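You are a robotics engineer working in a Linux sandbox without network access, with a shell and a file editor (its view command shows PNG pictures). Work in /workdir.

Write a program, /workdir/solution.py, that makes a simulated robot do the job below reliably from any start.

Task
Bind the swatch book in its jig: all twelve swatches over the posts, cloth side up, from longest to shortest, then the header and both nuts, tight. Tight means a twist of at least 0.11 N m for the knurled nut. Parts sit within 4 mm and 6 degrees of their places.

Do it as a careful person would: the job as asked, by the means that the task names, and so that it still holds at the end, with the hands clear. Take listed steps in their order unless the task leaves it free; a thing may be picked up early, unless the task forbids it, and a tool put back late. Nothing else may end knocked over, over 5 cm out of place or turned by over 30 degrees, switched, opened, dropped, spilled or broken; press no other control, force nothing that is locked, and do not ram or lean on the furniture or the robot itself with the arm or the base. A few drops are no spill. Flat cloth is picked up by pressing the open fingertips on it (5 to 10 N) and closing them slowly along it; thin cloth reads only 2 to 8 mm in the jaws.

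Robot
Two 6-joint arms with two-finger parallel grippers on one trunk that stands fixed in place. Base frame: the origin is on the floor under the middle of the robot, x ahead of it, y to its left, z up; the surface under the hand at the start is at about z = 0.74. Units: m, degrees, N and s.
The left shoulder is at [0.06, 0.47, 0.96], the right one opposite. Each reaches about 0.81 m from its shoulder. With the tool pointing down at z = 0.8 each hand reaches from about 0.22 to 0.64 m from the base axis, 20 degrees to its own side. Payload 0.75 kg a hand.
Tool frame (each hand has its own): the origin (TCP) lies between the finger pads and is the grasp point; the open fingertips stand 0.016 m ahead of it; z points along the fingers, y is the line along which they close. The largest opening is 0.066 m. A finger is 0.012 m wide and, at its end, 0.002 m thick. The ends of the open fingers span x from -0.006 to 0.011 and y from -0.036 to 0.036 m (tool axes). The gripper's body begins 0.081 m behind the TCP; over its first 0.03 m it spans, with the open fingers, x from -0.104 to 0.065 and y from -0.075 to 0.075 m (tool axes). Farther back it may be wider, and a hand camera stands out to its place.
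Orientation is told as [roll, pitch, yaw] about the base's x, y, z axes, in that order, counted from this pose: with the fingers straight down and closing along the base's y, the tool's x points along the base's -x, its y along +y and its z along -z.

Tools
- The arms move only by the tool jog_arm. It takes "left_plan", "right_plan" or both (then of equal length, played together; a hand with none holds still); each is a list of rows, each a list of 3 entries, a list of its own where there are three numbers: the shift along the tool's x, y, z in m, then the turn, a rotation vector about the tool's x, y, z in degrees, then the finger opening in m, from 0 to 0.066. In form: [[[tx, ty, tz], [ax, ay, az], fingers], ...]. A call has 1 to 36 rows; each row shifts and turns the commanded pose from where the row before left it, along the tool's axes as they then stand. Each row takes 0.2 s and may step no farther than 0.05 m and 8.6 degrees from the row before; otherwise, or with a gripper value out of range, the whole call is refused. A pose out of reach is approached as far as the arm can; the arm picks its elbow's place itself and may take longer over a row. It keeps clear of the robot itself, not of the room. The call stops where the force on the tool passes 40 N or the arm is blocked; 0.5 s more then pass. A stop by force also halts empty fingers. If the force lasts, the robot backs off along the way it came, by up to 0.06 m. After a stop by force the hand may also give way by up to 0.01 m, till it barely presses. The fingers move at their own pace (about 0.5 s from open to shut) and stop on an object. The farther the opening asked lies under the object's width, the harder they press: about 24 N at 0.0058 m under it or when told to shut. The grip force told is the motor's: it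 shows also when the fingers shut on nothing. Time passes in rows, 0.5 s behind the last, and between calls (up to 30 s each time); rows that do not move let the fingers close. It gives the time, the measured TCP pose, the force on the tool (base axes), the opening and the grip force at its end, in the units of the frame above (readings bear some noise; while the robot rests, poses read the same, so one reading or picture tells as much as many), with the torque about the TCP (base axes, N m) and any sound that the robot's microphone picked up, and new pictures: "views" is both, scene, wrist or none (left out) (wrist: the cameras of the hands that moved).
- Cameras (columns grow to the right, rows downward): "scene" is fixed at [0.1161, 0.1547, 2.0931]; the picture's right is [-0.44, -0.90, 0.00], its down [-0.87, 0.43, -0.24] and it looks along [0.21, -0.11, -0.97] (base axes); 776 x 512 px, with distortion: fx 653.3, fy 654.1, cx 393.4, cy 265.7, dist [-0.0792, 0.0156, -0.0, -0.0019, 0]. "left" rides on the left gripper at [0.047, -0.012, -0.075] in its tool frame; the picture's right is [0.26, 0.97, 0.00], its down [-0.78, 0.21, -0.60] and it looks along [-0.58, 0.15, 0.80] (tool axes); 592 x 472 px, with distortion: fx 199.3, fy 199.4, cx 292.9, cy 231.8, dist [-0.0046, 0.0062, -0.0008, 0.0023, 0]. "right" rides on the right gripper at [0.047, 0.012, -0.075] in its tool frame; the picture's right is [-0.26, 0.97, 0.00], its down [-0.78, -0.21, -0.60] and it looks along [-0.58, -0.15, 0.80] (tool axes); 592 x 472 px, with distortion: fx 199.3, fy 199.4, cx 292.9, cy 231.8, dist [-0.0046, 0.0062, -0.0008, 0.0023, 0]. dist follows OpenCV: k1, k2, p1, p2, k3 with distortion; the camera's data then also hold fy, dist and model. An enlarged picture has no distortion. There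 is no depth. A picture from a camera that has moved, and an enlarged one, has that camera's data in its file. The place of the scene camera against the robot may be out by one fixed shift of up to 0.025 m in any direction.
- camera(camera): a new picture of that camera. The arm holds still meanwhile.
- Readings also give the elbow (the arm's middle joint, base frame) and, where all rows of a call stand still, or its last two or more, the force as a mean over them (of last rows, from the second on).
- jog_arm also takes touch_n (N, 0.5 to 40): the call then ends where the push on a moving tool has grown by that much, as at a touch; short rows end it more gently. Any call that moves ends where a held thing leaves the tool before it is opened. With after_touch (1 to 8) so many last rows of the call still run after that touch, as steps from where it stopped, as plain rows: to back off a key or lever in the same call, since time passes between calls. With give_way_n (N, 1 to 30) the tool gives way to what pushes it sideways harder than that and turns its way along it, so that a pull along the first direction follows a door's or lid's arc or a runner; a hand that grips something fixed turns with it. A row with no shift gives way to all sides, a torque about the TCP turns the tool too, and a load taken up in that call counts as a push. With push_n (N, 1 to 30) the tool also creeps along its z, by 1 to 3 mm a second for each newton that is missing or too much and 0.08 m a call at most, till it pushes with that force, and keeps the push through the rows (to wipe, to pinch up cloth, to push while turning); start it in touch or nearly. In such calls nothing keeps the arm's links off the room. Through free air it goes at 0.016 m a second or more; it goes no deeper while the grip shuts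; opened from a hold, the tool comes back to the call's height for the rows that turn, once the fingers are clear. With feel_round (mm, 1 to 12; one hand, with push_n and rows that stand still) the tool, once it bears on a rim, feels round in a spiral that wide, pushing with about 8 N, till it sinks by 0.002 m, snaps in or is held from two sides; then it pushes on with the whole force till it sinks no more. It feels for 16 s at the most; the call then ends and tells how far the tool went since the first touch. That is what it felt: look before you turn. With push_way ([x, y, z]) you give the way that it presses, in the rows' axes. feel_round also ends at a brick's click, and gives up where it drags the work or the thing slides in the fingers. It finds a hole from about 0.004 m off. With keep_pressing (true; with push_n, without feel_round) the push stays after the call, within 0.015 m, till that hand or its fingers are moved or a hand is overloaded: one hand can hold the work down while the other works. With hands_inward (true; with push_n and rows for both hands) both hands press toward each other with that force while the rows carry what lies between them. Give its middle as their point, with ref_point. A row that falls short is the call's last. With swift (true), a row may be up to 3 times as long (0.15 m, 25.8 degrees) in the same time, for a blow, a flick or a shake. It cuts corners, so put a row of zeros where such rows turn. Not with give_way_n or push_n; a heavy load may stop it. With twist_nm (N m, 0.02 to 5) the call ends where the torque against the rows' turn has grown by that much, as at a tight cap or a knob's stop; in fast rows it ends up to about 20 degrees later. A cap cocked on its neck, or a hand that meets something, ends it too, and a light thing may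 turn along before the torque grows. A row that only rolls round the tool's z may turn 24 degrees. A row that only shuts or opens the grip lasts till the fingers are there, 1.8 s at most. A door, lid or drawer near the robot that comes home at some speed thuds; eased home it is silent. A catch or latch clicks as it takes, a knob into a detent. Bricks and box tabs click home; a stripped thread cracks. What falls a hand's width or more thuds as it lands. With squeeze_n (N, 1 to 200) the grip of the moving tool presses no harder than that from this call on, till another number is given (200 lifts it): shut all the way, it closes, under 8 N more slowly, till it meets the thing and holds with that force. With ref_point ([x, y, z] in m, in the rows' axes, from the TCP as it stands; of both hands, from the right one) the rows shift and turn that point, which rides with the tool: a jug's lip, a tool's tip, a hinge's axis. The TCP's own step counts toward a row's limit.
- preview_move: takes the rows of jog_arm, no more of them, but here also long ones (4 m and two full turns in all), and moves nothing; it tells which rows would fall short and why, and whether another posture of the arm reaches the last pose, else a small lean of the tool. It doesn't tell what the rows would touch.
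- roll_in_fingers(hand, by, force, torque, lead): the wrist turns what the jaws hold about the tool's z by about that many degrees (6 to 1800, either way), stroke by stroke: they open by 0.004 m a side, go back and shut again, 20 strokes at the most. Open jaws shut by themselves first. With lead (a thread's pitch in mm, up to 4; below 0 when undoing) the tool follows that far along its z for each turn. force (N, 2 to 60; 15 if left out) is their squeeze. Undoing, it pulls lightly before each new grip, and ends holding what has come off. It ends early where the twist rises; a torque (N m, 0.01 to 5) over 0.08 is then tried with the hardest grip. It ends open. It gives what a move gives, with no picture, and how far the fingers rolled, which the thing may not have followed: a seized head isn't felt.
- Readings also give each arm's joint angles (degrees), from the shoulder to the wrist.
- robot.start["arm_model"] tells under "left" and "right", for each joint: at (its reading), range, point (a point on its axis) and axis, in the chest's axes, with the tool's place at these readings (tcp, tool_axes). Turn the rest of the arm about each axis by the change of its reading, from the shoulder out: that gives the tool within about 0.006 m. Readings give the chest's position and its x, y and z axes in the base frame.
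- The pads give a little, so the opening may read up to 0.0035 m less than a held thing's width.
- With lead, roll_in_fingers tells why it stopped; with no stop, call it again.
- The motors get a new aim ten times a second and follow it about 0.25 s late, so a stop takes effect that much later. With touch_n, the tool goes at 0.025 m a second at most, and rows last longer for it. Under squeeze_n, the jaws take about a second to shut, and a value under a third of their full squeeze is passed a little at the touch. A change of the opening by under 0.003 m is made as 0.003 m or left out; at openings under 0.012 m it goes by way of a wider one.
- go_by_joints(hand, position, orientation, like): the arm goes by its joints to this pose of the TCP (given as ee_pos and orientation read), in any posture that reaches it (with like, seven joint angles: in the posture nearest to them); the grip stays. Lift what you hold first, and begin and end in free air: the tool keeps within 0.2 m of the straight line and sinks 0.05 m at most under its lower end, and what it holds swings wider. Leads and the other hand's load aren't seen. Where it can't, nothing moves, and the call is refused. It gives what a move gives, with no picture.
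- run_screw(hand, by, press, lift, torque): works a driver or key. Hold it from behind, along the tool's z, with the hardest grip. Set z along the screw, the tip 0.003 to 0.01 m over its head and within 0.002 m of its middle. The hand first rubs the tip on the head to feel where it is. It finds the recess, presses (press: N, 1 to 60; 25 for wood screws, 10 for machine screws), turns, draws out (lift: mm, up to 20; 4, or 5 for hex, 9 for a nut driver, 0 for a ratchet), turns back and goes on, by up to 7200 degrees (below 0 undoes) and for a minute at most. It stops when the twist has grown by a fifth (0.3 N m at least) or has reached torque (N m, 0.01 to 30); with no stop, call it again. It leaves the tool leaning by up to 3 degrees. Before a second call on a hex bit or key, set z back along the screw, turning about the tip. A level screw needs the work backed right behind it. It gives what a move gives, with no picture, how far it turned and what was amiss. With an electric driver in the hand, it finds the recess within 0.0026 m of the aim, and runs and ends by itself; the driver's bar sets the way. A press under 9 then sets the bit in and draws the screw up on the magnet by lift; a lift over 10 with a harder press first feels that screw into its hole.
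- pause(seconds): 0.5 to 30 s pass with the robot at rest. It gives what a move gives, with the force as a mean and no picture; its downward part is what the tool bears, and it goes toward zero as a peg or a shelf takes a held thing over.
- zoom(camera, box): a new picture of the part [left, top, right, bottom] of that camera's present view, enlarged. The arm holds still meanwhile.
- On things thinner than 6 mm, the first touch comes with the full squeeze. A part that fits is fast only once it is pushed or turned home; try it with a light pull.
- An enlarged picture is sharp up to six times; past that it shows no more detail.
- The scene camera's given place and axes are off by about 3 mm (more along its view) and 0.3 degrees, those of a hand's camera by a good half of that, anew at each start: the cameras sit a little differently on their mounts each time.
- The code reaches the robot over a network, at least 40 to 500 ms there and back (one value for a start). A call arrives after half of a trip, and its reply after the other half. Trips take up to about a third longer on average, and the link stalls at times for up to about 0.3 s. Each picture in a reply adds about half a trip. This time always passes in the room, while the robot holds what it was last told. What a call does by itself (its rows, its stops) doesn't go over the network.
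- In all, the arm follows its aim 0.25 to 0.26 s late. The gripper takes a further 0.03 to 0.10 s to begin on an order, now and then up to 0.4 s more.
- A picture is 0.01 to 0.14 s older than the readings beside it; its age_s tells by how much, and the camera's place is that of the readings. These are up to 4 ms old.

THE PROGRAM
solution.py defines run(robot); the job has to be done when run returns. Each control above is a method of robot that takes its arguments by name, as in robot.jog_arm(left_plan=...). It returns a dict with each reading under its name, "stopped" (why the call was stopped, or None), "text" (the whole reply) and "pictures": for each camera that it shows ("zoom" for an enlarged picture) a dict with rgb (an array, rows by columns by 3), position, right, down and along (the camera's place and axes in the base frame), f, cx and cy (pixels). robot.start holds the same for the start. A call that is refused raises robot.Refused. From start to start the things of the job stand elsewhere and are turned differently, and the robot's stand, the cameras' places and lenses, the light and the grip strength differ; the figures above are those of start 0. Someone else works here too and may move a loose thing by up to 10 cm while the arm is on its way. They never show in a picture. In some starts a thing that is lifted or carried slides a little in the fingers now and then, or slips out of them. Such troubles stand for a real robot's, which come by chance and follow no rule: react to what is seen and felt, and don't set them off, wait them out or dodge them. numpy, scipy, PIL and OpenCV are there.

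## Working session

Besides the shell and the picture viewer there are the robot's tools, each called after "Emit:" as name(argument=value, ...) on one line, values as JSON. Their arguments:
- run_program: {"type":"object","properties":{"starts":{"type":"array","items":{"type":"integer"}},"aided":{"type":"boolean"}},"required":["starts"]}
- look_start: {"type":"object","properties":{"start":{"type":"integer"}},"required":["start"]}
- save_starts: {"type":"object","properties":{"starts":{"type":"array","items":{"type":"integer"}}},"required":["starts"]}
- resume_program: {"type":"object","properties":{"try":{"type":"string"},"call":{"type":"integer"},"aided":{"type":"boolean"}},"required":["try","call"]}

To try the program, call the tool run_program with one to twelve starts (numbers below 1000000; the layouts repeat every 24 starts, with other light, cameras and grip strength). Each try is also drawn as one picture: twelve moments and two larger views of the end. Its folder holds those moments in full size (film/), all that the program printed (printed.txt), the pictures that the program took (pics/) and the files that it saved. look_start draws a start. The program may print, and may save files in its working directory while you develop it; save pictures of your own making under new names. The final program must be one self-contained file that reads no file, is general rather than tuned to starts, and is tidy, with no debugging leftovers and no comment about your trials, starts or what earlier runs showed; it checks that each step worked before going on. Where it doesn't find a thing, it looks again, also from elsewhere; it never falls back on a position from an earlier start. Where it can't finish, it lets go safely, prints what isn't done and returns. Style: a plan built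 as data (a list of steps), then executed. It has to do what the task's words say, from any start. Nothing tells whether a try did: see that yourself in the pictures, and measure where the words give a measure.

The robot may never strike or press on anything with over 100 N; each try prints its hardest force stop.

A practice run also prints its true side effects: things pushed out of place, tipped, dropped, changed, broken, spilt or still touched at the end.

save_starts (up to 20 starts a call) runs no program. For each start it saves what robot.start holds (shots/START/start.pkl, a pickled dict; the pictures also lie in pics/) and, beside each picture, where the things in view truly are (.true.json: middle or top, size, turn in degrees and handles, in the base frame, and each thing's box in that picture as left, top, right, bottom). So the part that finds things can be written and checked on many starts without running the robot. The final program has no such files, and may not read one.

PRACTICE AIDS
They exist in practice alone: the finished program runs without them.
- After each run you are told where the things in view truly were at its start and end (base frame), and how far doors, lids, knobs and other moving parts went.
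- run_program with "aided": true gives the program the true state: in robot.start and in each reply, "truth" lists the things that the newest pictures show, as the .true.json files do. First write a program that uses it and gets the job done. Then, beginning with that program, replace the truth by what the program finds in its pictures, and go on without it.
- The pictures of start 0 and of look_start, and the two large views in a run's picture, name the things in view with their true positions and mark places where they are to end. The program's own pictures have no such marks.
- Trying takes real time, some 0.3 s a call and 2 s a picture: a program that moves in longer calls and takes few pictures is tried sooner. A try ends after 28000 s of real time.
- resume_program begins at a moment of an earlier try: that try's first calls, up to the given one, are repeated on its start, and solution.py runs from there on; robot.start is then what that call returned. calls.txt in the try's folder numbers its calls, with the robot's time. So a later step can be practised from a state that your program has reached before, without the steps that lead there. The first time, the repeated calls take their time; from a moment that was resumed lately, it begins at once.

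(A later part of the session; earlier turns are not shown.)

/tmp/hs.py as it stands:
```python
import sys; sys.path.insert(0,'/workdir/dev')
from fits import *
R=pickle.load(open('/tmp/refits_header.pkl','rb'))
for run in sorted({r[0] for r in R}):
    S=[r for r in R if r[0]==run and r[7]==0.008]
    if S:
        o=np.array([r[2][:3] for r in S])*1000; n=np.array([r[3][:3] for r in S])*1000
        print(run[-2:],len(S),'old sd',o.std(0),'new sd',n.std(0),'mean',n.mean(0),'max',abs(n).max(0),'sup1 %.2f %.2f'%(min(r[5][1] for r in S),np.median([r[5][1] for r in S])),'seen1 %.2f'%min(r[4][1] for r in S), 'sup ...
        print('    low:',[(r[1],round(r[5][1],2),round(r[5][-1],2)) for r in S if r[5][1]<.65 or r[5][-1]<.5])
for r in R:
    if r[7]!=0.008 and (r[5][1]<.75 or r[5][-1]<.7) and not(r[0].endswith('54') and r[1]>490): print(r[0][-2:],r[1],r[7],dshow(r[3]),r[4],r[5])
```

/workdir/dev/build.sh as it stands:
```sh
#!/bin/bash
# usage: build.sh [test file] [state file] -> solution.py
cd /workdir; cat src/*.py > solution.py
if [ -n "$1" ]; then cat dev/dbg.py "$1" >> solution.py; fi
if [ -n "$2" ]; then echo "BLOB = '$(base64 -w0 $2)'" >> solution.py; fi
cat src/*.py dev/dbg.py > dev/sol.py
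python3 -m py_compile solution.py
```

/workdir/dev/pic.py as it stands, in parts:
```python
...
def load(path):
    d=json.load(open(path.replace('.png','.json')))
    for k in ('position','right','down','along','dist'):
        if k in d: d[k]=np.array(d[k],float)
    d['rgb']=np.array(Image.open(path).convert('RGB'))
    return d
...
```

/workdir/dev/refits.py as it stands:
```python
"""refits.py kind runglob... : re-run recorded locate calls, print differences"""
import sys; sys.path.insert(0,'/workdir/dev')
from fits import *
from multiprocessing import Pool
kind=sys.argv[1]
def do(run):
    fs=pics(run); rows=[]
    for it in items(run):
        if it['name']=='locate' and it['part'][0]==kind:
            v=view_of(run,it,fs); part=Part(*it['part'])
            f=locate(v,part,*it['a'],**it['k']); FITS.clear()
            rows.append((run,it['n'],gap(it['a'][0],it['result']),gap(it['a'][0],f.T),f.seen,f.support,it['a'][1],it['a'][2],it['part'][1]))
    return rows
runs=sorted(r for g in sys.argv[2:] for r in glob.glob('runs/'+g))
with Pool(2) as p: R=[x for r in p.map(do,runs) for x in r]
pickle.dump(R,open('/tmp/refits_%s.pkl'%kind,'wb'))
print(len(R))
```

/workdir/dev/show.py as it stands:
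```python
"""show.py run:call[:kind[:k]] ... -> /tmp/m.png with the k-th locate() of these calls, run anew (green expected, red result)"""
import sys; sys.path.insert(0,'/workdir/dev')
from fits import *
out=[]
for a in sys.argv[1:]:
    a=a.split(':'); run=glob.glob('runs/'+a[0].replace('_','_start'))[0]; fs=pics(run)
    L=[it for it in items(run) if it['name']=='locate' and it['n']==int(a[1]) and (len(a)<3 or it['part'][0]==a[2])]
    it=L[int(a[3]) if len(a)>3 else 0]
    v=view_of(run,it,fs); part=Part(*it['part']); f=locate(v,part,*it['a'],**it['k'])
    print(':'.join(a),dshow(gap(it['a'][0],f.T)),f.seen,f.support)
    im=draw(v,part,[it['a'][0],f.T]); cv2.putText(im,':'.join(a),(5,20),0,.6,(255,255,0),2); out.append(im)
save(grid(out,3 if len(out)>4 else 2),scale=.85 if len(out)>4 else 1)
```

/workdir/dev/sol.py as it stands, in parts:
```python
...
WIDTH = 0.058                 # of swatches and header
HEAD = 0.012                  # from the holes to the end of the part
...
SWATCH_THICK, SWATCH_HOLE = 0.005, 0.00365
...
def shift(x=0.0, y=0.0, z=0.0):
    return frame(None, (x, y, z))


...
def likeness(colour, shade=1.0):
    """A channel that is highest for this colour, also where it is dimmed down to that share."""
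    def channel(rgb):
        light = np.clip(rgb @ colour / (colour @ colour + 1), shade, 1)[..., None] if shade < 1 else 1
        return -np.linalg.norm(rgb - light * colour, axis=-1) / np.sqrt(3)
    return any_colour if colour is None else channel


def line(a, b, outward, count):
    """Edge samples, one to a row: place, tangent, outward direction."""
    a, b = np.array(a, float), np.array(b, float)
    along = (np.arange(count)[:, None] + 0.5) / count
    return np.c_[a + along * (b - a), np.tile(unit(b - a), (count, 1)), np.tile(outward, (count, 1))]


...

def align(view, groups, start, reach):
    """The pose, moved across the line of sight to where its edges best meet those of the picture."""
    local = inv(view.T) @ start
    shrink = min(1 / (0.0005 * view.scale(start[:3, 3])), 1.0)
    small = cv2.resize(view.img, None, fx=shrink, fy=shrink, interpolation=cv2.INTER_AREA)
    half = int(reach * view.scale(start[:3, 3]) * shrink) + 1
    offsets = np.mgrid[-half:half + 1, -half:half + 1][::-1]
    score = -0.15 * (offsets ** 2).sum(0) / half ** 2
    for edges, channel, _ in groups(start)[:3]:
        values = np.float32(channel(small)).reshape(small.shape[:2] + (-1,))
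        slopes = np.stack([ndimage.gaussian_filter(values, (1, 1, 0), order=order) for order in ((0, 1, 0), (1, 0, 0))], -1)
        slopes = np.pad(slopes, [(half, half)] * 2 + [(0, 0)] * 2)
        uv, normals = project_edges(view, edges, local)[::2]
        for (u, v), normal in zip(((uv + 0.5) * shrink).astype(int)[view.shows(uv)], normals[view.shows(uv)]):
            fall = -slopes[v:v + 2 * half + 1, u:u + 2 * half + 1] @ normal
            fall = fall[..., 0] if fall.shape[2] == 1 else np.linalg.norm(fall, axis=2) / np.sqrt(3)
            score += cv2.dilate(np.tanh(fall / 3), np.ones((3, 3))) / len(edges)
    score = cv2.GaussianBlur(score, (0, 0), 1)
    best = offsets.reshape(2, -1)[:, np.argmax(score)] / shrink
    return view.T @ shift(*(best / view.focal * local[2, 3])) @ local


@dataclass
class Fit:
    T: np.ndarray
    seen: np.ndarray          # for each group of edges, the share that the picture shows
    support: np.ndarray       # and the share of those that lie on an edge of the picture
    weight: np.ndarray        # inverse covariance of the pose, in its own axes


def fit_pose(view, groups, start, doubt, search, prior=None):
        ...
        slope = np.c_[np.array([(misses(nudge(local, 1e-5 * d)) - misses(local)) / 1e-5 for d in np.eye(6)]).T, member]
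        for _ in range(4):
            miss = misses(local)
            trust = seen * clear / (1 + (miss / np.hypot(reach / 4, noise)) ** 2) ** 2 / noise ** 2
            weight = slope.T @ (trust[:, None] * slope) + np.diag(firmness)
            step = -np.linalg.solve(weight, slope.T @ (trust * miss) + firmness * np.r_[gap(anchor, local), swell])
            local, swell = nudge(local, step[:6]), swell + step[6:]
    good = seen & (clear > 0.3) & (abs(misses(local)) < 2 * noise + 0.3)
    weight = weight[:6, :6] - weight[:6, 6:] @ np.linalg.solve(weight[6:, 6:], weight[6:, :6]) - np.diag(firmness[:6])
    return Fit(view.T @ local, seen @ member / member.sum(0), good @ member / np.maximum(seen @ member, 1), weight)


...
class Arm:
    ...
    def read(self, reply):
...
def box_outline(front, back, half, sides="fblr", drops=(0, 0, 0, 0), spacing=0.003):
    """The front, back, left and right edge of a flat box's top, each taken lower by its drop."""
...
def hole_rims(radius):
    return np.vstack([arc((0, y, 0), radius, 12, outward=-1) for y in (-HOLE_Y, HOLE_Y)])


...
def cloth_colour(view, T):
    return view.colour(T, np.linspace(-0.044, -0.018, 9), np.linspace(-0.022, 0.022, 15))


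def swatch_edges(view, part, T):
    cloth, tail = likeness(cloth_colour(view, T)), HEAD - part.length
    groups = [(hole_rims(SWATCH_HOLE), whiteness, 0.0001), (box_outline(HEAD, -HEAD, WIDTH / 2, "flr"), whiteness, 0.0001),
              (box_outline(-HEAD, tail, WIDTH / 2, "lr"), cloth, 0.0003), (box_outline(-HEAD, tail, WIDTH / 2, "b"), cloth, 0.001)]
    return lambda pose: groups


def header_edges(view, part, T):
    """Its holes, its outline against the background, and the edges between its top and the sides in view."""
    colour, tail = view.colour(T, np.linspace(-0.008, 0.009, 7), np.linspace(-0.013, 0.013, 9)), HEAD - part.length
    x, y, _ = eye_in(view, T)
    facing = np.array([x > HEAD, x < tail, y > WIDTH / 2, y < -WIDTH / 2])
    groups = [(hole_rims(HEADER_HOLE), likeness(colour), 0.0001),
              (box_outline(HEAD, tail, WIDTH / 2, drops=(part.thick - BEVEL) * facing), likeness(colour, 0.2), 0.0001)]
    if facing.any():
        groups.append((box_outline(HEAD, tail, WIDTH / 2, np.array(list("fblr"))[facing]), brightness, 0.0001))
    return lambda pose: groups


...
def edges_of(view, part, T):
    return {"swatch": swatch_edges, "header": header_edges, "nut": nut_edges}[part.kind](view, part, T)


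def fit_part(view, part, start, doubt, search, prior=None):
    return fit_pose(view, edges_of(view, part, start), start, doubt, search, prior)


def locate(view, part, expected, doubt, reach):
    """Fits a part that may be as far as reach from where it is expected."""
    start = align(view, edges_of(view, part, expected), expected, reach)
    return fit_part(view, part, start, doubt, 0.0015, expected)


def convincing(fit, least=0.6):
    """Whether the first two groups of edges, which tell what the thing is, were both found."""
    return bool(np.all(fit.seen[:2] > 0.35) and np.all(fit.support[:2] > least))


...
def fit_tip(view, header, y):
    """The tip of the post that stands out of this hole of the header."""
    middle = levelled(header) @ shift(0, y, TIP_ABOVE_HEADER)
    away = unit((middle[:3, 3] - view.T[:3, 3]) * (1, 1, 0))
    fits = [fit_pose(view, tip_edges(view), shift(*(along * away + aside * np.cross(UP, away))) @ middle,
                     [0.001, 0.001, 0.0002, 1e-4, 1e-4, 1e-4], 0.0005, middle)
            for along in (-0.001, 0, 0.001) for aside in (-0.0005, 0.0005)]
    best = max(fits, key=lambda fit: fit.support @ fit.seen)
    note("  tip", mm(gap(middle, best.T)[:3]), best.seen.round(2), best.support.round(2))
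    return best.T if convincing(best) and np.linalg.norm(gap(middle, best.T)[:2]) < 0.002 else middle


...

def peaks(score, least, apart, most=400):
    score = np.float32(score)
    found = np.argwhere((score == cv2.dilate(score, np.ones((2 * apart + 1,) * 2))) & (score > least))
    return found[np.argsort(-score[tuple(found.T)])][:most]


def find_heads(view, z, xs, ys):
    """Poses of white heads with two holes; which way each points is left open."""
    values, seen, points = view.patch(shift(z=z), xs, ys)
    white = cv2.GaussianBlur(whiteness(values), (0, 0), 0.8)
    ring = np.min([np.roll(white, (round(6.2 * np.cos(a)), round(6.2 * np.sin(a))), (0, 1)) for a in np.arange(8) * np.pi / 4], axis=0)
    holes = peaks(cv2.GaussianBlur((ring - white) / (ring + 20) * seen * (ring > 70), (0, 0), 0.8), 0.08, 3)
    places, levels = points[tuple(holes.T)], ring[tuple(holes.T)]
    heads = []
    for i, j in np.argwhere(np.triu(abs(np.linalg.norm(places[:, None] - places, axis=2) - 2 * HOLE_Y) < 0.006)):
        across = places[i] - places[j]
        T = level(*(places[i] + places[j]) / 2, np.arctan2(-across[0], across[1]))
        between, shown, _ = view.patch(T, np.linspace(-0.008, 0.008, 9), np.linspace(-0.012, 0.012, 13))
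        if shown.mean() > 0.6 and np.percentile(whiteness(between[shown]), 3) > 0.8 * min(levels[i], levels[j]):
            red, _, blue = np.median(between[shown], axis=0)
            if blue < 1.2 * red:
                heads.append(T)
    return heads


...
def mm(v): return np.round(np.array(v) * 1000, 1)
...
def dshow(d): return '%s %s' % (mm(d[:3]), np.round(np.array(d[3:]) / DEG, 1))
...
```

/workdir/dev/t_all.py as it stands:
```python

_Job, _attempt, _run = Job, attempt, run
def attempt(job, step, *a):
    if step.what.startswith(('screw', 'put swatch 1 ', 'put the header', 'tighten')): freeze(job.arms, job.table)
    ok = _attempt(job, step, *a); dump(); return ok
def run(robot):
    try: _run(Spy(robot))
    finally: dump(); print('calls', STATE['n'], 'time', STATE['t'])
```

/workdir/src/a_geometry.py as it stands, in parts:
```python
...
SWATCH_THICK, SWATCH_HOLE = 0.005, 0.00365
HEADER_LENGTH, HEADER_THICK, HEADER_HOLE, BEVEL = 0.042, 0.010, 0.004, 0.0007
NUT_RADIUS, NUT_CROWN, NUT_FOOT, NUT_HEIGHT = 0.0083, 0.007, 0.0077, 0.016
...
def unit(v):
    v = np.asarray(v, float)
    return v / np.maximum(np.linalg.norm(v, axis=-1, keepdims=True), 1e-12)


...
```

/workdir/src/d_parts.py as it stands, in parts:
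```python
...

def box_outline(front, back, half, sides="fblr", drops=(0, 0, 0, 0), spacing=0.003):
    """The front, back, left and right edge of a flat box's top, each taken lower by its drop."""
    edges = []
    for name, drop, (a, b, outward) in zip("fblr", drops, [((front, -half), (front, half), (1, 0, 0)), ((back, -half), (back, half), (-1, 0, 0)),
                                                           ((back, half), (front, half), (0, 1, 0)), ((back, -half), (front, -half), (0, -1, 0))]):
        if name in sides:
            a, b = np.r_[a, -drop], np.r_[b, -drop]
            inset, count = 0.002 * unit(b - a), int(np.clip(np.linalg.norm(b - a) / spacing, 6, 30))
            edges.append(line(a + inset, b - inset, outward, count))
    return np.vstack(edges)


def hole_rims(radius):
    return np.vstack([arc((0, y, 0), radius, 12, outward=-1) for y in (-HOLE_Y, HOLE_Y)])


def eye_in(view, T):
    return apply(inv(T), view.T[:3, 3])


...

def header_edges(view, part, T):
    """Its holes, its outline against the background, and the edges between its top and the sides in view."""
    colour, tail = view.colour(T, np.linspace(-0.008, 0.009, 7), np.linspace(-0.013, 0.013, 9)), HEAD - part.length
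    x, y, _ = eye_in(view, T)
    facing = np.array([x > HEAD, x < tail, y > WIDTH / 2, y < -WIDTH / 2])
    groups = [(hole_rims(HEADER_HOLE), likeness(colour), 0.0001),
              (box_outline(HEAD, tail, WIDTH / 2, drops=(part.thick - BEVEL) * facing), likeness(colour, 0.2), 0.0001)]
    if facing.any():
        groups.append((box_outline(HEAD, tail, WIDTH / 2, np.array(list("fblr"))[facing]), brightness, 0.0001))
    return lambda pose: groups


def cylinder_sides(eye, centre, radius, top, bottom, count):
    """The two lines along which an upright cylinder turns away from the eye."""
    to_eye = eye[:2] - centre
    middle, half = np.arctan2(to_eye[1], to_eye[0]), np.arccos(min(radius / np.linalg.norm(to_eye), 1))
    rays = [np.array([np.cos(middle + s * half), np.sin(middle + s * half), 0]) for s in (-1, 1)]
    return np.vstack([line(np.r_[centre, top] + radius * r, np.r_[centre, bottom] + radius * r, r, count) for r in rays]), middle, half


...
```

View /tmp/m.png

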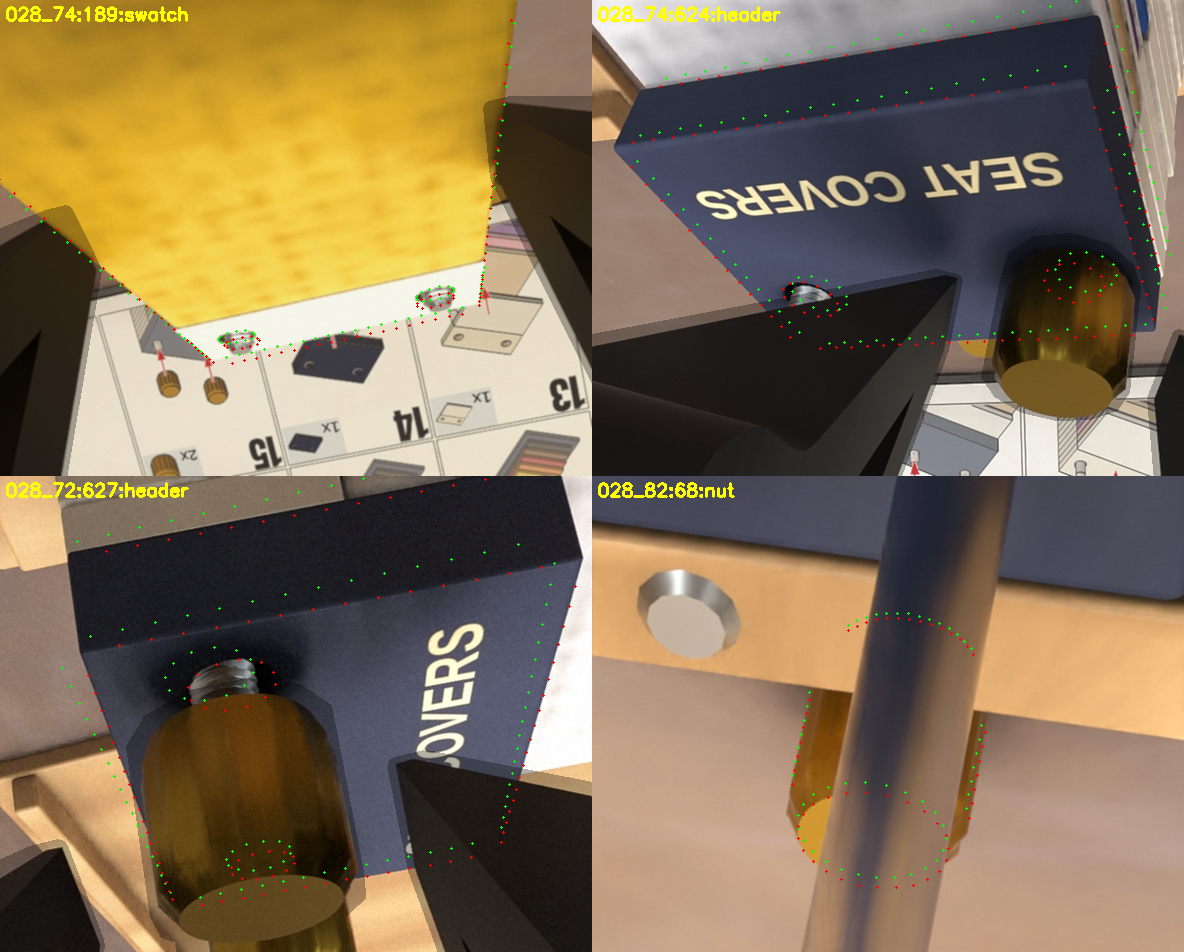

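```bash
cd /workdir && python3 - <<'EOF'
p='src/d_parts.py'; s=open(p).read()
old=s[s.index("def swatch_edges"):s.index("def header_edges")]
new='''def swatch_edges(view, part, T):
    """Its holes, the outline of its head, and the sides, the tail and the front edge of its cloth."""
    cloth, tail = likeness(cloth_colour(view, T)), HEAD - part.length
    groups = [(hole_rims(SWATCH_HOLE), whiteness, 0.0001), (box_outline(HEAD, -HEAD, WIDTH / 2, "flr"), whiteness, 0.0001)]
    groups += [(box_outline(-HEAD, tail, WIDTH / 2, sides), cloth, rough) for sides, rough in (("lr", 0.0003), ("b", 0.001), ("f", 0.0002))]
    return lambda pose: groups


'''
s=s.replace(old,new)
old=s[s.index("def locate("):s.index("def convincing")]
new='''def locate(view, part, expected, doubt, reach):
    """Fits a part that may be as far as reach from where it is expected."""
    starts = [expected] + align(view, edges_of(view, part, expected), expected, reach)
    return max((fit_part(view, part, start, doubt, 0.0015, expected) for start in starts), key=merit)


'''
s=s.replace(old,new)
s=s.replace("best = max(fits, key=lambda fit: fit.support @ fit.seen)","best = max(fits, key=merit)")
open(p,'w').write(s)
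p='src/b_view.py'; s=open(p).read()
s=s.replace('''"""The pose, moved across the line of sight to where its edges best meet those of the picture."""''','''"""The pose, moved across the line of sight to the two places where its edges best meet those of the picture."""''')
s=s.replace("in groups(start)[:3]:","in groups(start):")
old=s[s.index("    score = cv2.GaussianBlur(score, (0, 0), 1)"):s.index("@dataclass\nclass Fit")]
new='''    best = (peaks(cv2.GaussianBlur(score, (0, 0), 1), -1, 3, 2)[:, ::-1] - half) / shrink
    return [view.T @ shift(*(offset / view.focal * local[2, 3])) @ local for offset in best]


'''
s=s.replace(old,new)
s=s.replace('''def align(view''','''def peaks(score, least, apart, most=400):
    score = np.float32(score)
    found = np.argwhere((score == cv2.dilate(score, np.ones((2 * apart + 1,) * 2))) & (score > least))
    return found[np.argsort(-score[tuple(found.T)])][:most]


def align(view''')
s=s.replace('''    weight: np.ndarray        # inverse covariance of the pose, in its own axes
''','''

def merit(fit):
    """The share of a model's edges in view that were found."""
    return fit.support @ fit.seen / max(fit.seen.sum(), 0.8)
''')
s=s.replace('''    weight = weight[:6, :6] - weight[:6, 6:] @ np.linalg.solve(weight[6:, 6:], weight[6:, :6]) - np.diag(firmness[:6])
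''','')
s=s.replace("np.maximum(seen @ member, 1), weight)","np.maximum(seen @ member, 1))")
open(p,'w').write(s)
p='src/d_parts.py'; s=open(p).read()
old=s[s.index("def peaks"):s.index("def find_heads")]
s=s.replace(old,'')
open(p,'w').write(s)
EOF
grep -n "\.weight" src/*.py dev/*.py | grep -v sol.py; dev/build.sh dev/t_all.py; time OMP_NUM_THREADS=1 python3 dev/refits.py header '028_*' '027_*'; python3 /tmp/hs.py | grep  "old sd\|low" | cut -c1-170 | head -40;  time OMP_NUM_THREADS=1 python3 dev/refits.py swatch '028_*' '027_*'
cat > /tmp/ss.py <<'EOF'
import sys; sys.path.insert(0,'/workdir/dev')
from fits import *
R=pickle.load(open('/tmp/refits_%s.pkl'%sys.argv[1],'rb'))
m=np.array([r[5]@r[4]/max(r[4].sum(),.8) for r in R]); d=np.array([np.linalg.norm((r[2]-r[3])[:3]) for r in R])
print(np.histogram(m,np.arange(0,1.05,.05))[0])
if sys.argv[1]=='swatch':
  for nm in sorted({r[8] for r in R}):
    S=[r for r,x in zip(R,m) if r[8]==nm and x>.6]; print(nm,np.mean([r[5] for r in S],0),np.mean([r[3]-r[2] for r in S],0)[:3]*1000)
k=0
for r,x,y in zip(R,m,d):
    if 0.4<x<0.7 or (x>=.7 and y>0.0015):
        k+=1
        if k<45: print(r[0][-2:],r[1],r[8],r[7],'m%.2f'%x,mm(r[2][:3]),dshow(r[3]),r[4],r[5])
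print(k)
EOF
python3 /tmp/ss.py swatch
```

```text
634
53 87 old sd [1.03 0.99 0.58] new sd [0.64 0.7  0.39] mean [-0.79  0.9   0.58] max [1.86 1.9  1.94] sup1 0.68 0.81 seen1 0.56 sup2 0.68
    low: []
65 73 old sd [0.54 0.68 0.4 ] new sd [0.7  0.63 0.67] mean [0.39 1.36 0.59] max [1.55 2.65 2.03] sup1 0.60 0.91 seen1 0.61 sup2 0.76
    low: [(738, np.float64(0.64), np.float64(0.94)), (751, np.float64(0.62), np.float64(0.88)), (799, np.float64(0.64), np.float64(0.97)), (805, np.float64(0.62), np.floa
72 72 old sd [0.83 0.94 0.38] new sd [1.04 1.81 0.93] mean [-0.22 -0.25  0.92] max [5.25 4.6  3.29] sup1 0.39 0.89 seen1 0.41 sup2 0.07
    low: [(627, np.float64(0.65), np.float64(1.0)), (635, np.float64(0.65), np.float64(0.93)), (681, np.float64(0.39), np.float64(0.93)), (696, np.float64(0.63), np.float
74 39 old sd [1.17 1.83 0.83] new sd [1.33 1.16 1.19] mean [ 1.8  -1.49  0.2 ] max [6.64 3.47 5.51] sup1 0.02 0.98 seen1 0.67 sup2 0.05
    low: [(739, np.float64(0.06), np.float64(1.0)), (768, np.float64(0.02), np.float64(0.11)), (796, np.float64(0.2), np.float64(0.05))]
76 55 old sd [1.78 0.88 3.03] new sd [0.77 0.71 1.08] mean [-0.44  0.43  1.4 ] max [2.48 1.6  4.89] sup1 0.83 0.96 seen1 0.62 sup2 0.61
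    low: []
79 79 old sd [1.07 0.91 0.73] new sd [0.74 0.79 0.3 ] mean [-0.58  0.97  0.44] max [2.06 2.47 0.99] sup1 0.78 0.98 seen1 0.56 sup2 0.84
    low: []
80 34 old sd [0.43 0.46 0.57] new sd [0.44 0.42 0.56] mean [ 0.4  -0.98  0.1 ] max [1.23 1.59 0.89] sup1 0.78 0.87 seen1 0.70 sup2 0.55
    low: []
81 68 old sd [0.78 0.84 0.69] new sd [0.57 0.64 0.39] mean [-1.09 -0.46  0.35] max [1.97 2.   0.93] sup1 0.80 0.94 seen1 0.55 sup2 0.76
    low: []
1721
[  0   1   0   1   5   5   2   5   0   3   0   1   0   1   3  10  49 460 337 838]
swatch 1 [0.85 0.96 0.96 0.   1.  ] [ 0.03 -0.   -0.02]
swatch 10 [0.9  0.97 0.9  0.64 0.98] [-0.09  0.   -0.01]
swatch 11 [0.88 0.96 0.73 0.92 0.99] [ 0.06  0.   -0.04]
swatch 12 [0.86 0.95 0.82 0.98 1.  ] [-0.06 -0.    0.04]
swatch 2 [0.84 0.95 0.97 0.   1.  ] [ 0.06  0.   -0.02]
swatch 3 [0.86 0.96 0.98 0.   1.  ] [ 0.12 -0.   -0.04]
swatch 4 [0.85 0.95 0.96 0.   1.  ] [ 0.1   0.   -0.03]
swatch 5 [0.87 0.97 0.96 0.   0.97] [-0.12  0.    0.03]
swatch 6 [0.86 0.95 0.98 0.   1.  ] [ 0.06  0.   -0.05]
swatch 7 [0.89 0.97 0.99 0.   1.  ] [ 0.13  0.   -0.06]
swatch 8 [0.87 0.96 1.   0.   1.  ] [ 0.11  0.   -0.05]
swatch 9 [0.89 0.96 0.96 0.35 1.  ] [ 0.07  0.   -0.03]
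54 84 swatch 1 0.01 m0.97 [5.5 0.1 0. ] [ 0.2 -0.  -0.1] [-0.  0. -0.] [1.   1.   0.37 0.   1.  ] [0.92 0.97 1.   0.   1.  ]
54 84 swatch 1 0.01 m0.71 [-2.1  0.1 -8.8] [ 0.2  0.1 -9.3] [-0.1  1.6  1.2] [1.   1.   0.38 0.   1.  ] [0.38 0.83 0.52 0.   1.  ]
74 189 swatch 5 0.01 m0.91 [ 4.3 -0.   0. ] [ 0.2  0.  -0. ] [-0.1  0.  -0.4] [1.   1.   0.37 0.   1.  ] [0.79 0.97 0.82 0.   1.  ]
74 189 swatch 5 0.01 m0.80 [-1.2  0.  -6.2] [ 0.1  0.  -7. ] [0.1 7.  0.2] [1.   1.   0.42 0.   1.  ] [0.67 0.77 0.68 0.   1.  ]
74 189 swatch 5 0.01 m0.90 [ 4.5 -0.   7.4] [-0.6 -0.1  7.1] [ 0.  -7.8  0.2] [1.   1.   0.37 0.   1.  ] [0.79 0.94 0.82 0.   1.  ]
74 189 swatch 5 0.01 m0.49 [2.4 1.1 7.6] [-9.2 -1.7 -5.8] [-2.   5.1 -3. ] [1.  1.  0.3 0.  1. ] [0.21 0.31 0.5  0.   0.95]
82 350 swatch 6 0.01 m0.94 [3.5 0.1 0.1] [ 0.1 -0.  -0.1] [ 0.1 -0.1  0.2] [1.   1.   0.35 0.   1.  ] [0.79 1.   1.   0.   1.  ]
82 350 swatch 6 0.01 m0.58 [-0.2 -0.3 -6.1] [-1.   0.1 -4.6] [2.8 0.3 1.7] [1.   1.   0.38 0.   1.  ] [0.46 0.77 0.57 0.   0.53]
82 533 swatch 10 0.01 m0.86 [3.2 0.1 2.5] [-0.1 -0.1  1.1] [ 0.2 -1.4  0.3] [1.   1.   0.58 0.58 1.  ] [0.79 1.   0.45 0.91 1.  ]
82 533 swatch 10 0.01 m0.68 [ 1.1 -0.3 -2.3] [ 2.5 -0.3 -2.8] [ 2.8 -2.5  1.9] [1.   1.   0.66 0.42 1.  ] [0.33 0.83 0.44 1.   0.89]
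82 533 swatch 10 0.01 m0.78 [3.4 0.  7.1] [-0.8 -0.   5.1] [-0.  -9.1 -0.2] [1.   1.   0.58 0.58 1.  ] [0.79 1.   0.59 0.18 1.  ]
82 533 swatch 10 0.01 m0.47 [-0.5 -0.2 -5.5] [ 2.   0.3 -5.3] [ 2.  -1.3  3.2] [1.   1.   0.76 0.21 1.  ] [0.42 0.34 0.34 0.   0.84]
82 533 swatch 10 0.01 m0.46 [-1.5 -0.3 -9.8] [-3.6 -0.9 -1.3] [1.7 0.1 1.6] [1.   1.   0.58 0.   1.  ] [0.33 0.14 0.32 0.   1.  ]
82 628 swatch 12 0.01 m0.90 [2.3 0.1 0.3] [ 0.  -0.   0.1] [ 0.   0.2 -0. ] [1.   1.   0.33 1.   1.  ] [0.75 0.97 0.5  1.   1.  ]
14
real	0m32.800s
user	1m3.403s
sys	0m0.387s

real	1m49.143s
user	3m28.068s
sys	0m1.423s
```

```bash
cd /workdir && python3 - <<'EOF'
import sys; sys.path.insert(0,'/workdir/dev')
from fits import *
R=pickle.load(open('/tmp/refits_header.pkl','rb'))
for r in R:
    if r[7]==0.008 and np.linalg.norm((r[2]-r[3])[:3])>0.0025 and r[0][-2:]!='76': print(r[0][-2:],r[1],mm(r[2][:3]),dshow(r[3]),r[4],r[5])
EOF
python3 dev/show.py 028_72:681:header 028_72:696:header 027_65:738:header 028_72:635:header
```

```text
53 615 [-3.4 -1.6  1.7] [-1.6  0.2  0.5] [-0.1 -0.  -1.3] [0.33 0.76 1.  ] [0.38 0.82 0.85]
53 623 [-2.9 -1.1  1.9] [-1.1  0.8  0.7] [-0.  -0.1 -1.1] [0.29 0.7  0.97] [0.14 0.8  0.84]
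53 629 [-2.6 -0.6  1.8] [-0.8  1.2  0.6] [-0.1 -0.  -0.9] [0.29 0.76 0.97] [0.29 0.82 0.84]
53 637 [-3.  -0.2  1.7] [-1.4  1.5  0.5] [-0.2 -0.  -0.9] [0.29 0.76 0.97] [0.14 0.8  0.88]
53 649 [-2.6 -0.4  1.5] [-0.7  1.5  0.2] [-0.1  0.  -0.8] [0.25 0.73 1.  ] [0.17 0.81 0.88]
53 659 [-2.9 -0.1  1.8] [-1.3  1.6  0.7] [-0.3  0.  -0.6] [0.17 0.7  0.97] [0.25 0.8  0.81]
53 667 [-3.4 -0.1  1.9] [-1.7  1.5  0.7] [-0.1 -0.  -0.8] [0.17 0.76 0.94] [0.25 0.78 0.84]
53 672 [-3.3  0.1  1.6] [-1.6  1.8  0.4] [-0.  -0.  -0.8] [0.12 0.76 0.94] [0.   0.8  0.84]
53 677 [-2.6 -0.6  1.5] [-1.   1.1  0.3] [-0.1  0.  -1. ] [0.   0.76 1.  ] [0.   0.8  0.85]
53 682 [-2.3 -1.8  1.7] [-0.6 -0.1  0.6] [-0.1 -0.1 -1.3] [0.  0.7 1. ] [0.   0.78 0.82]
53 690 [-2.7 -1.5  1.8] [-0.8  0.5  0.5] [-0.1 -0.  -1.2] [0.   0.74 0.91] [0.   0.82 0.9 ]
53 695 [-2.1 -1.7  2. ] [-0.3  0.1  0.7] [-0.1 -0.  -1.3] [0.   0.68 1.  ] [0.   0.8  0.85]
53 700 [-1.7 -1.8  2. ] [0.  0.  0.9] [-0.2 -0.1 -0.9] [0.   0.67 0.91] [0.   0.8  0.87]
53 705 [-2.6 -1.3  1.9] [-0.8  0.5  0.7] [-0.1 -0.  -1.1] [0.   0.68 0.91] [0.   0.8  0.87]
53 710 [-2.2 -1.1  1.7] [-0.5  0.8  0.6] [-0.1  0.1 -1. ] [0.   0.76 0.88] [0.  0.8 0.9]
72 681 [ 0.6 -0.4  0.7] [ 5.2 -4.6  2.7] [-0.8  0.6 -1.6] [0.12 0.58 1.  ] [0.   0.39 0.93]
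72 726 [ 0.3 -0.8  0.7] [ 0.3 -4.2  2.7] [-0.2  0.4 -1.8] [0.   0.52 0.82] [0.   0.85 0.96]
72 731 [ 0.1 -0.5  0.7] [-0.8 -4.5  3.3] [-0.6  0.  -2. ] [0.   0.55 0.94] [0.   0.92 0.94]
72 738 [-0.2 -0.3  0.7] [-1.1 -4.2  3.2] [-0.7  0.  -2.4] [0.   0.53 0.94] [0.   0.94 0.9 ]
72 743 [-0.2 -0.3  0.7] [-1.1 -4.2  3.1] [-0.7  0.1 -2.3] [0.   0.55 0.94] [0.   0.89 0.9 ]
72 748 [ 0.1 -0.4  0.8] [-0.8 -4.2  3.3] [-0.6 -0.  -2.6] [0.   0.55 0.94] [0.   0.86 0.94]
72 755 [0.  0.5 0.8] [-0.5 -2.1  2.8] [-1.1  0.  -1.9] [0.   0.68 0.91] [0.   0.91 1.  ]
72 757 [0.1 0.3 1. ] [-0.7 -3.3  3.1] [-0.8  0.  -2. ] [0.   0.55 0.85] [0.   0.92 0.89]
72 768 [ 0.6 -0.5  0.8] [-0.3 -3.6  2.7] [-1.  -0.2 -2.9] [0.   0.61 1.  ] [0.   0.8  0.91]
72 778 [ 0.1 -0.4  0.8] [-0.9 -3.6  2.8] [-1.  -0.2 -3. ] [0.   0.59 0.94] [0.   0.87 0.97]
72 798 [-1.2  1.7  2.2] [ 0.3 -0.4  0.6] [ 0.3  0.1 -2.3] [0.   0.73 0.94] [0.   0.94 1.  ]
74 551 [ 0.5 -1.3  1.5] [ 1.9 -3.1  0.4] [ 0.5 -0.2  0.7] [0.29 0.73 0.88] [0.71 1.   0.97]
74 557 [0.3 0.  1.7] [ 1.7 -1.7  0.5] [ 0.5 -0.3  1. ] [0.38 0.7  1.  ] [0.67 0.98 0.88]
74 562 [0.6 0.5 1.8] [ 2.  -1.3  0.7] [ 0.5 -0.2  1. ] [0.29 0.71 0.94] [0.71 0.98 0.97]
74 568 [-0.1  1.3  1.8] [ 1.4 -0.7  0.5] [ 0.6 -0.3  1.3] [0.38 0.7  1.  ] [0.78 1.   0.97]
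74 573 [0.  1.6 2. ] [ 1.5 -0.3  0.5] [ 0.4 -0.2  1.2] [0.29 0.7  1.  ] [0.71 1.   0.97]
74 583 [-0.1  1.8  2. ] [ 1.6 -0.3  0.4] [ 0.5 -0.3  0.4] [0.29 0.7  0.97] [1. 1. 1.]
74 624 [-0.8  0.9  2.1] [ 1.  -1.8  0.5] [ 0.5 -0.3 -0.6] [0.21 0.68 1.  ] [0.6  0.96 1.  ]
74 739 [2.4 2.7 0.4] [ 6.6  0.7 -5.5] [ 0.  -0.  -0.2] [1. 1. 1.] [0.   0.06 1.  ]
74 768 [3.  2.9 0.6] [ 4.1 -0.4  1.8] [-0.  0.  1.] [1.   0.92 1.  ] [0.   0.02 0.11]
74 796 [ 5.1  2.3 -0.5] [6.  0.  3.8] [ 0.   0.2 -0.1] [1.   0.92 1.  ] [0.   0.2  0.05]
79 595 [-2.8 -0.5  1.9] [-1.2  1.4  0.6] [-0.1  0.  -1.2] [0.29 0.74 1.  ] [0.86 0.84 0.88]
79 601 [-3.6  0.6  1.8] [-2.1  2.4  0.7] [-0.1 -0.  -0.9] [0.33 0.7  0.97] [0.62 0.78 0.84]
79 606 [-3.5  0.7  1.9] [-2.   2.4  0.8] [-0.1 -0.  -0.8] [0.25 0.7  1.  ] [0.5  0.8  0.85]
79 623 [-3.4  0.7  1.8] [-1.9  2.5  0.6] [-0.1 -0.  -0.8] [0.21 0.68 0.94] [0.2  0.8  0.84]
79 633 [-2.9 -0.2  2. ] [-1.3  1.6  0.8] [-0.  -0.  -0.9] [0.12 0.68 1.  ] [0.   0.87 0.85]
79 640 [-2.4  0.5  1.9] [-0.8  2.3  0.7] [-0.1  0.  -0.8] [0.04 0.68 0.91] [0.   0.8  0.87]
79 645 [-2.1  0.5  2.1] [-0.6  2.3  0.9] [-0.1 -0.  -0.8] [0.   0.68 0.91] [0.   0.8  0.87]
79 650 [-1.8 -1.2  1.9] [-0.2  0.6  0.7] [-0.1 -0.  -0.9] [0.04 0.67 1.  ] [0.   0.82 0.85]
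79 656 [-2.1 -1.8  2.4] [-0.3  0.4  0.7] [-0.1 -0.  -1.1] [0.   0.67 0.97] [0.   0.84 0.84]
79 664 [-1.6 -1.4  1.9] [0.1 0.5 0.7] [-0.1  0.  -0.7] [0.   0.67 0.91] [0.   0.84 0.87]
79 669 [-1.9 -1.2  1.8] [-0.3  0.5  0.7] [-0.1 -0.  -0.7] [0.   0.67 0.91] [0.   0.84 0.87]
79 674 [-1.8 -0.6  1.9] [-0.2  1.3  0.6] [-0.  -0.  -0.6] [0.   0.67 0.88] [0.  0.8 0.9]
79 679 [-1.5 -1.4  2.5] [0.2 0.5 0.9] [-0.  -0.  -0.6] [0.   0.67 0.97] [0.   0.84 0.84]
81 728 [-1.3 -3.3  0.3] [-1.5 -0.2  0.5] [-0.3  0.1 -1.5] [0.29 0.74 1.  ] [0.86 0.86 0.88]
81 733 [ 1.9 -2.4 -2.9] [-1.6 -0.3  0.7] [-0.3  0.  -1.4] [0.21 0.7  1.  ] [0.6  0.89 0.88]
81 738 [ 2.7 -2.3 -3.3] [-1.3 -0.4  0.7] [-0.2 -0.1 -1.4] [0.21 0.68 1.  ] [0.8  0.82 0.91]
028_72:681:header [ 5.2 -4.6  2.7] [-0.8  0.6 -1.6] [0.12 0.58 1.  ] [0.   0.39 0.93]
028_72:696:header [-0.  -0.6  0.5] [ 0.1  0.7 -2.1] [0.   0.41 1.  ] [0.   0.63 0.93]
027_65:738:header [-0.8  1.3  1.7] [-0.8 -0.6 -1.7] [0.04 0.68 1.  ] [0.   0.64 0.94]
028_72:635:header [0.9 1.2 0.4] [ 0.1  0.3 -1.9] [0.29 0.56 1.  ] [1.   0.65 0.93]
```

View /tmp/m.png

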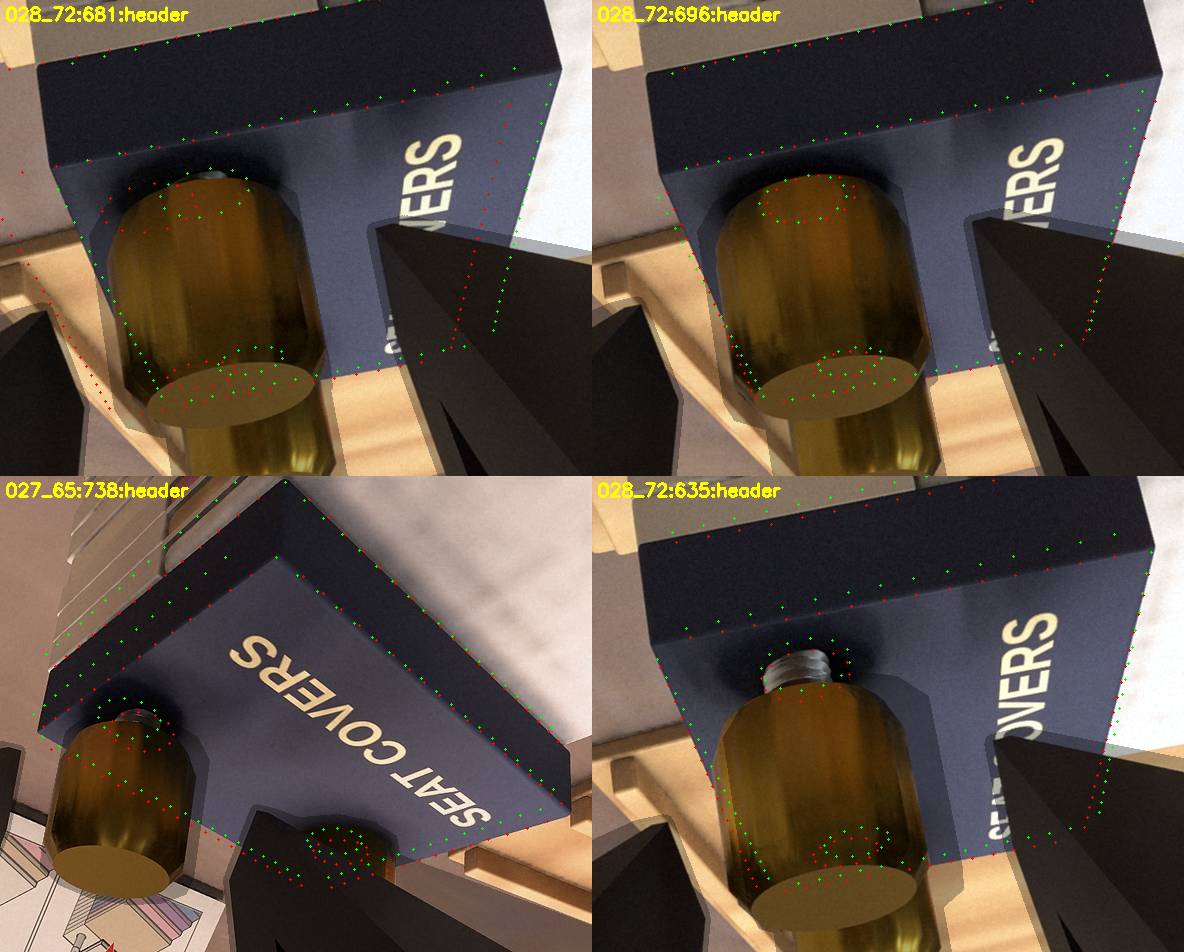

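```bash
cd /workdir && python3 - <<'EOF'
p='src/d_parts.py'; s=open(p).read()
old=s[s.index("def box_outline"):s.index("def hole_rims")]
new='''def box_outline(front, back, half, sides="fblr", z=0.0):
    """The front, back, left and right edge of a level rectangle."""
    edges = []
    for name, a, b, outward in (("f", (front, -half), (front, half), (1, 0, 0)), ("b", (back, -half), (back, half), (-1, 0, 0)),
                                ("l", (back, half), (front, half), (0, 1, 0)), ("r", (back, -half), (front, -half), (0, -1, 0))):
        if name in sides:
            a, b = np.r_[a, z], np.r_[b, z]
            inset, count = 0.002 * unit(b - a), int(np.clip(np.linalg.norm(b - a) / 0.003, 6, 30))
            edges.append(line(a + inset, b - inset, outward, count))
    return np.vstack(edges)


'''
s=s.replace(old,new)
old=s[s.index("def header_edges"):s.index("def cylinder_sides")]
new='''def header_edges(view, part, T):
    """Its holes, the far edges of its top, and the upper and lower edges of the sides in view."""
    colour, box = view.colour(T, np.linspace(-0.008, 0.009, 7), np.linspace(-0.013, 0.013, 9)), (HEAD, HEAD - part.length, WIDTH / 2)
    x, y, _ = eye_in(view, T)
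    near = [name for name, facing in zip("fblr", (x > box[0], x < box[1], y > box[2], y < -box[2])) if facing]
    groups = [(hole_rims(HEADER_HOLE), likeness(colour), 0.0001), (box_outline(*box, set("fblr") - set(near)), likeness(colour), 0.0001)]
    if near:
        groups += [(box_outline(*box, near), brightness, 0.0001), (box_outline(*box, near, BEVEL - part.thick), likeness(colour, 0.2), 0.0005)]
    return lambda pose: groups


'''
s=s.replace(old,new)
open(p,'w').write(s)
p='src/a_geometry.py'; s=open(p).read()
s=s.replace("0.004, 0.0007","0.004, 0.0005")
open(p,'w').write(s)
EOF
dev/build.sh dev/t_all.py; OMP_NUM_THREADS=1 python3 dev/refits.py header '028_*' '027_*'; python3 /tmp/hs.py | grep  "old sd" | cut -c1-170 | head -40; python3 /tmp/ss.py header | awk 'NR==1 || $4=="0.008" || $5<"m0.7"' | grep -v "^54" | cut -c1-170 | head -30
```

```text
634
53 87 old sd [1.03 0.99 0.58] new sd [0.66 0.73 0.32] mean [-0.73  0.84  0.54] max [1.85 1.88 1.09] sup1 0.91 1.00 seen1 0.24 sup2 0.22
65 73 old sd [0.54 0.68 0.4 ] new sd [0.58 0.66 0.37] mean [0.53 1.57 0.33] max [1.56 2.78 0.81] sup1 0.90 1.00 seen1 0.24 sup2 0.37
72 72 old sd [0.83 0.94 0.38] new sd [0.81 0.93 0.31] mean [-0.13  0.31  0.55] max [1.83 2.09 1.14] sup1 0.89 1.00 seen1 0.06 sup2 0.58
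74 39 old sd [1.17 1.83 0.83] new sd [1.33 1.21 0.67] mean [ 1.89 -1.52  0.26] max [7.01 3.48 2.75] sup1 0.02 0.97 seen1 0.33 sup2 0.26
76 55 old sd [1.78 0.88 3.03] new sd [0.7  0.75 0.88] mean [-0.35  0.58  1.15] max [2.24 1.83 4.11] sup1 0.50 1.00 seen1 0.24 sup2 1.00
79 79 old sd [1.07 0.91 0.73] new sd [0.74 0.81 0.29] mean [-0.53  0.96  0.41] max [2.02 2.52 1.09] sup1 0.90 1.00 seen1 0.27 sup2 0.89
80 34 old sd [0.43 0.46 0.57] new sd [0.44 0.42 0.52] mean [ 0.43 -0.94  0.09] max [1.24 1.62 0.77] sup1 0.91 1.00 seen1 0.42 sup2 0.86
81 68 old sd [0.78 0.84 0.69] new sd [0.59 0.64 0.38] mean [-1.   -0.45  0.29] max [1.93 1.85 1.11] sup1 0.79 0.97 seen1 0.27 sup2 0.95
[  0   9   2   7  13  10   2   0   0   0   0   1   3   3   8  22  23  58 211 262]
53 408 the header 0.01 m0.60 [-0.1 -0.   0. ] [-0.2 -0.   0.1] [ 0.   0.2 -0.1] [1.   0.64 1.   1.  ] [0.54 0.9  1.   0.05]
53 411 the header 0.005 m0.66 [-1.  -0.3 -2.1] [-0.9 -0.3 -2.2] [-0.1  0.4  0.2] [1. 1. 1. 1.] [0.71 0.91 1.   0.  ]
53 430 the header 0.008 m0.70 [-1.2  1.2 -0.3] [-1.2  1.2 -0.2] [-0.1 -0.   0.2] [0.83 0.83 1.   0.95] [0.6  0.97 1.   0.22]
53 613 the header 0.008 m0.84 [-2.7 -1.2  1.4] [-1.6 -0.   0.4] [-0.1 -0.1 -1.3] [0.29 0.52 1.   0.94] [0.43 1.   0.85 0.87]
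53 615 the header 0.008 m0.86 [-3.4 -1.6  1.7] [-1.5  0.3  0.5] [-0.1 -0.1 -1.3] [0.33 0.52 1.   1.  ] [0.38 1.   0.85 0.97]
53 623 the header 0.008 m0.86 [-2.9 -1.1  1.9] [-1.   0.8  0.7] [ 0.  -0.1 -1.2] [0.29 0.39 0.97 1.  ] [0.14 1.   0.88 1.  ]
53 629 the header 0.008 m0.86 [-2.6 -0.6  1.8] [-0.8  1.3  0.6] [-0.1 -0.1 -0.9] [0.29 0.52 0.97 1.  ] [0.29 1.   0.81 1.  ]
53 637 the header 0.008 m0.86 [-3.  -0.2  1.7] [-1.3  1.6  0.5] [-0.1 -0.  -0.9] [0.29 0.48 0.97 1.  ] [0.29 1.   0.84 0.97]
53 643 the header 0.008 m0.85 [-2.4 -0.1  1.4] [-0.9  1.6  0.4] [-0.2 -0.  -0.7] [0.21 0.52 1.   1.  ] [0.2  1.   0.82 0.94]
53 649 the header 0.008 m0.84 [-2.6 -0.4  1.5] [-0.6  1.6  0.2] [-0.1 -0.  -0.8] [0.25 0.45 1.   1.  ] [0.   1.   0.88 0.94]
53 654 the header 0.008 m0.85 [-2.6  0.1  1.4] [-1.1  1.7  0.3] [-0.1 -0.1 -0.9] [0.21 0.48 0.94 1.  ] [0.   1.   0.84 0.97]
53 659 the header 0.008 m0.88 [-2.9 -0.1  1.8] [-1.2  1.7  0.7] [-0.2  0.  -0.7] [0.17 0.39 0.94 1.  ] [0.25 1.   0.84 0.97]
53 667 the header 0.008 m0.87 [-3.4 -0.1  1.9] [-1.7  1.6  0.8] [-0.1 -0.  -0.8] [0.17 0.52 0.94 1.  ] [0.25 0.94 0.84 0.97]
53 672 the header 0.008 m0.89 [-3.3  0.1  1.6] [-1.6  1.8  0.5] [-0.  -0.1 -0.9] [0.12 0.52 0.94 1.  ] [0.   1.   0.84 1.  ]
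53 677 the header 0.008 m0.94 [-2.6 -0.6  1.5] [-1.   1.2  0.4] [-0.1 -0.  -1. ] [0.   0.52 1.   1.  ] [0.   1.   0.85 1.  ]
53 682 the header 0.008 m0.91 [-2.3 -1.8  1.7] [-0.6 -0.1  0.6] [-0.  -0.1 -1.4] [0.   0.39 1.   1.  ] [0.   1.   0.82 0.97]
53 690 the header 0.008 m0.96 [-2.7 -1.5  1.8] [-0.8  0.5  0.6] [-0.1 -0.1 -1.2] [0.   0.48 0.91 1.  ] [0.  1.  0.9 1. ]
53 695 the header 0.008 m0.92 [-2.1 -1.7  2. ] [-0.2  0.2  0.7] [-0.1 -0.1 -1.3] [0.   0.36 1.   1.  ] [0.   1.   0.85 0.97]
53 700 the header 0.008 m0.95 [-1.7 -1.8  2. ] [0.1 0.1 0.9] [-0.1 -0.1 -1. ] [0.   0.33 0.88 1.  ] [0.   1.   0.9  0.97]
53 705 the header 0.008 m0.92 [-2.6 -1.3  1.9] [-0.8  0.6  0.7] [-0.1 -0.  -1.1] [0.   0.36 0.91 1.  ] [0.   1.   0.87 0.94]
53 710 the header 0.008 m0.94 [-2.2 -1.1  1.7] [-0.5  0.8  0.6] [-0.1  0.  -1. ] [0.   0.52 0.88 1.  ] [0.   1.   0.9  0.94]
65 511 the header 0.01 m0.62 [-0. -0.  0.] [-0.  -0.   0.1] [ 0.   0.1 -0.1] [1.   0.64 1.   1.  ] [0.75 0.97 0.79 0.11]
65 695 the header 0.008 m0.99 [0.2 2.5 1.1] [1.  1.4 0.3] [ 0.2 -0.2 -0.4] [0.   0.33 1.   1.  ] [0.   1.   0.97 1.  ]
65 911 the header 0.008 m0.96 [0.4 2.7 1.8] [1.4 0.6 0.3] [ 0.3 -0.1 -0.8] [0.  0.3 1.  1. ] [0.   1.   0.91 1.  ]
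72 412 the header 0.01 m0.62 [-0.1 -0.1  0.1] [-0.1 -0.1  0.1] [0.2 0.  0.1] [1.   0.6  0.79 1.  ] [0.79 0.89 1.   0.  ]
72 544 the header 0.008 m0.94 [-1.2  2.2  1.5] [-0.3  1.1  0.6] [ 0.1 -0.  -1. ] [0.5  0.79 1.   0.94] [0.83 0.92 0.94 1.  ]
72 798 the header 0.008 m1.00 [-1.2  1.7  2.2] [ 0.3 -0.5  0.5] [ 0.2  0.1 -2.3] [0.   0.45 0.94 1.  ] [0. 1. 1. 1.]
74 551 the header 0.008 m0.96 [ 0.5 -1.3  1.5] [ 2.1 -3.3  0.2] [ 0.3 -0.   0.6] [0.29 0.45 0.88 1.  ] [0.71 1.   0.97 1.  ]
74 557 the header 0.008 m0.91 [0.3 0.  1.7] [ 1.8 -1.9  0.4] [ 0.4 -0.1  1. ] [0.38 0.39 1.   1.  ] [0.67 1.   0.88 1.  ]
```

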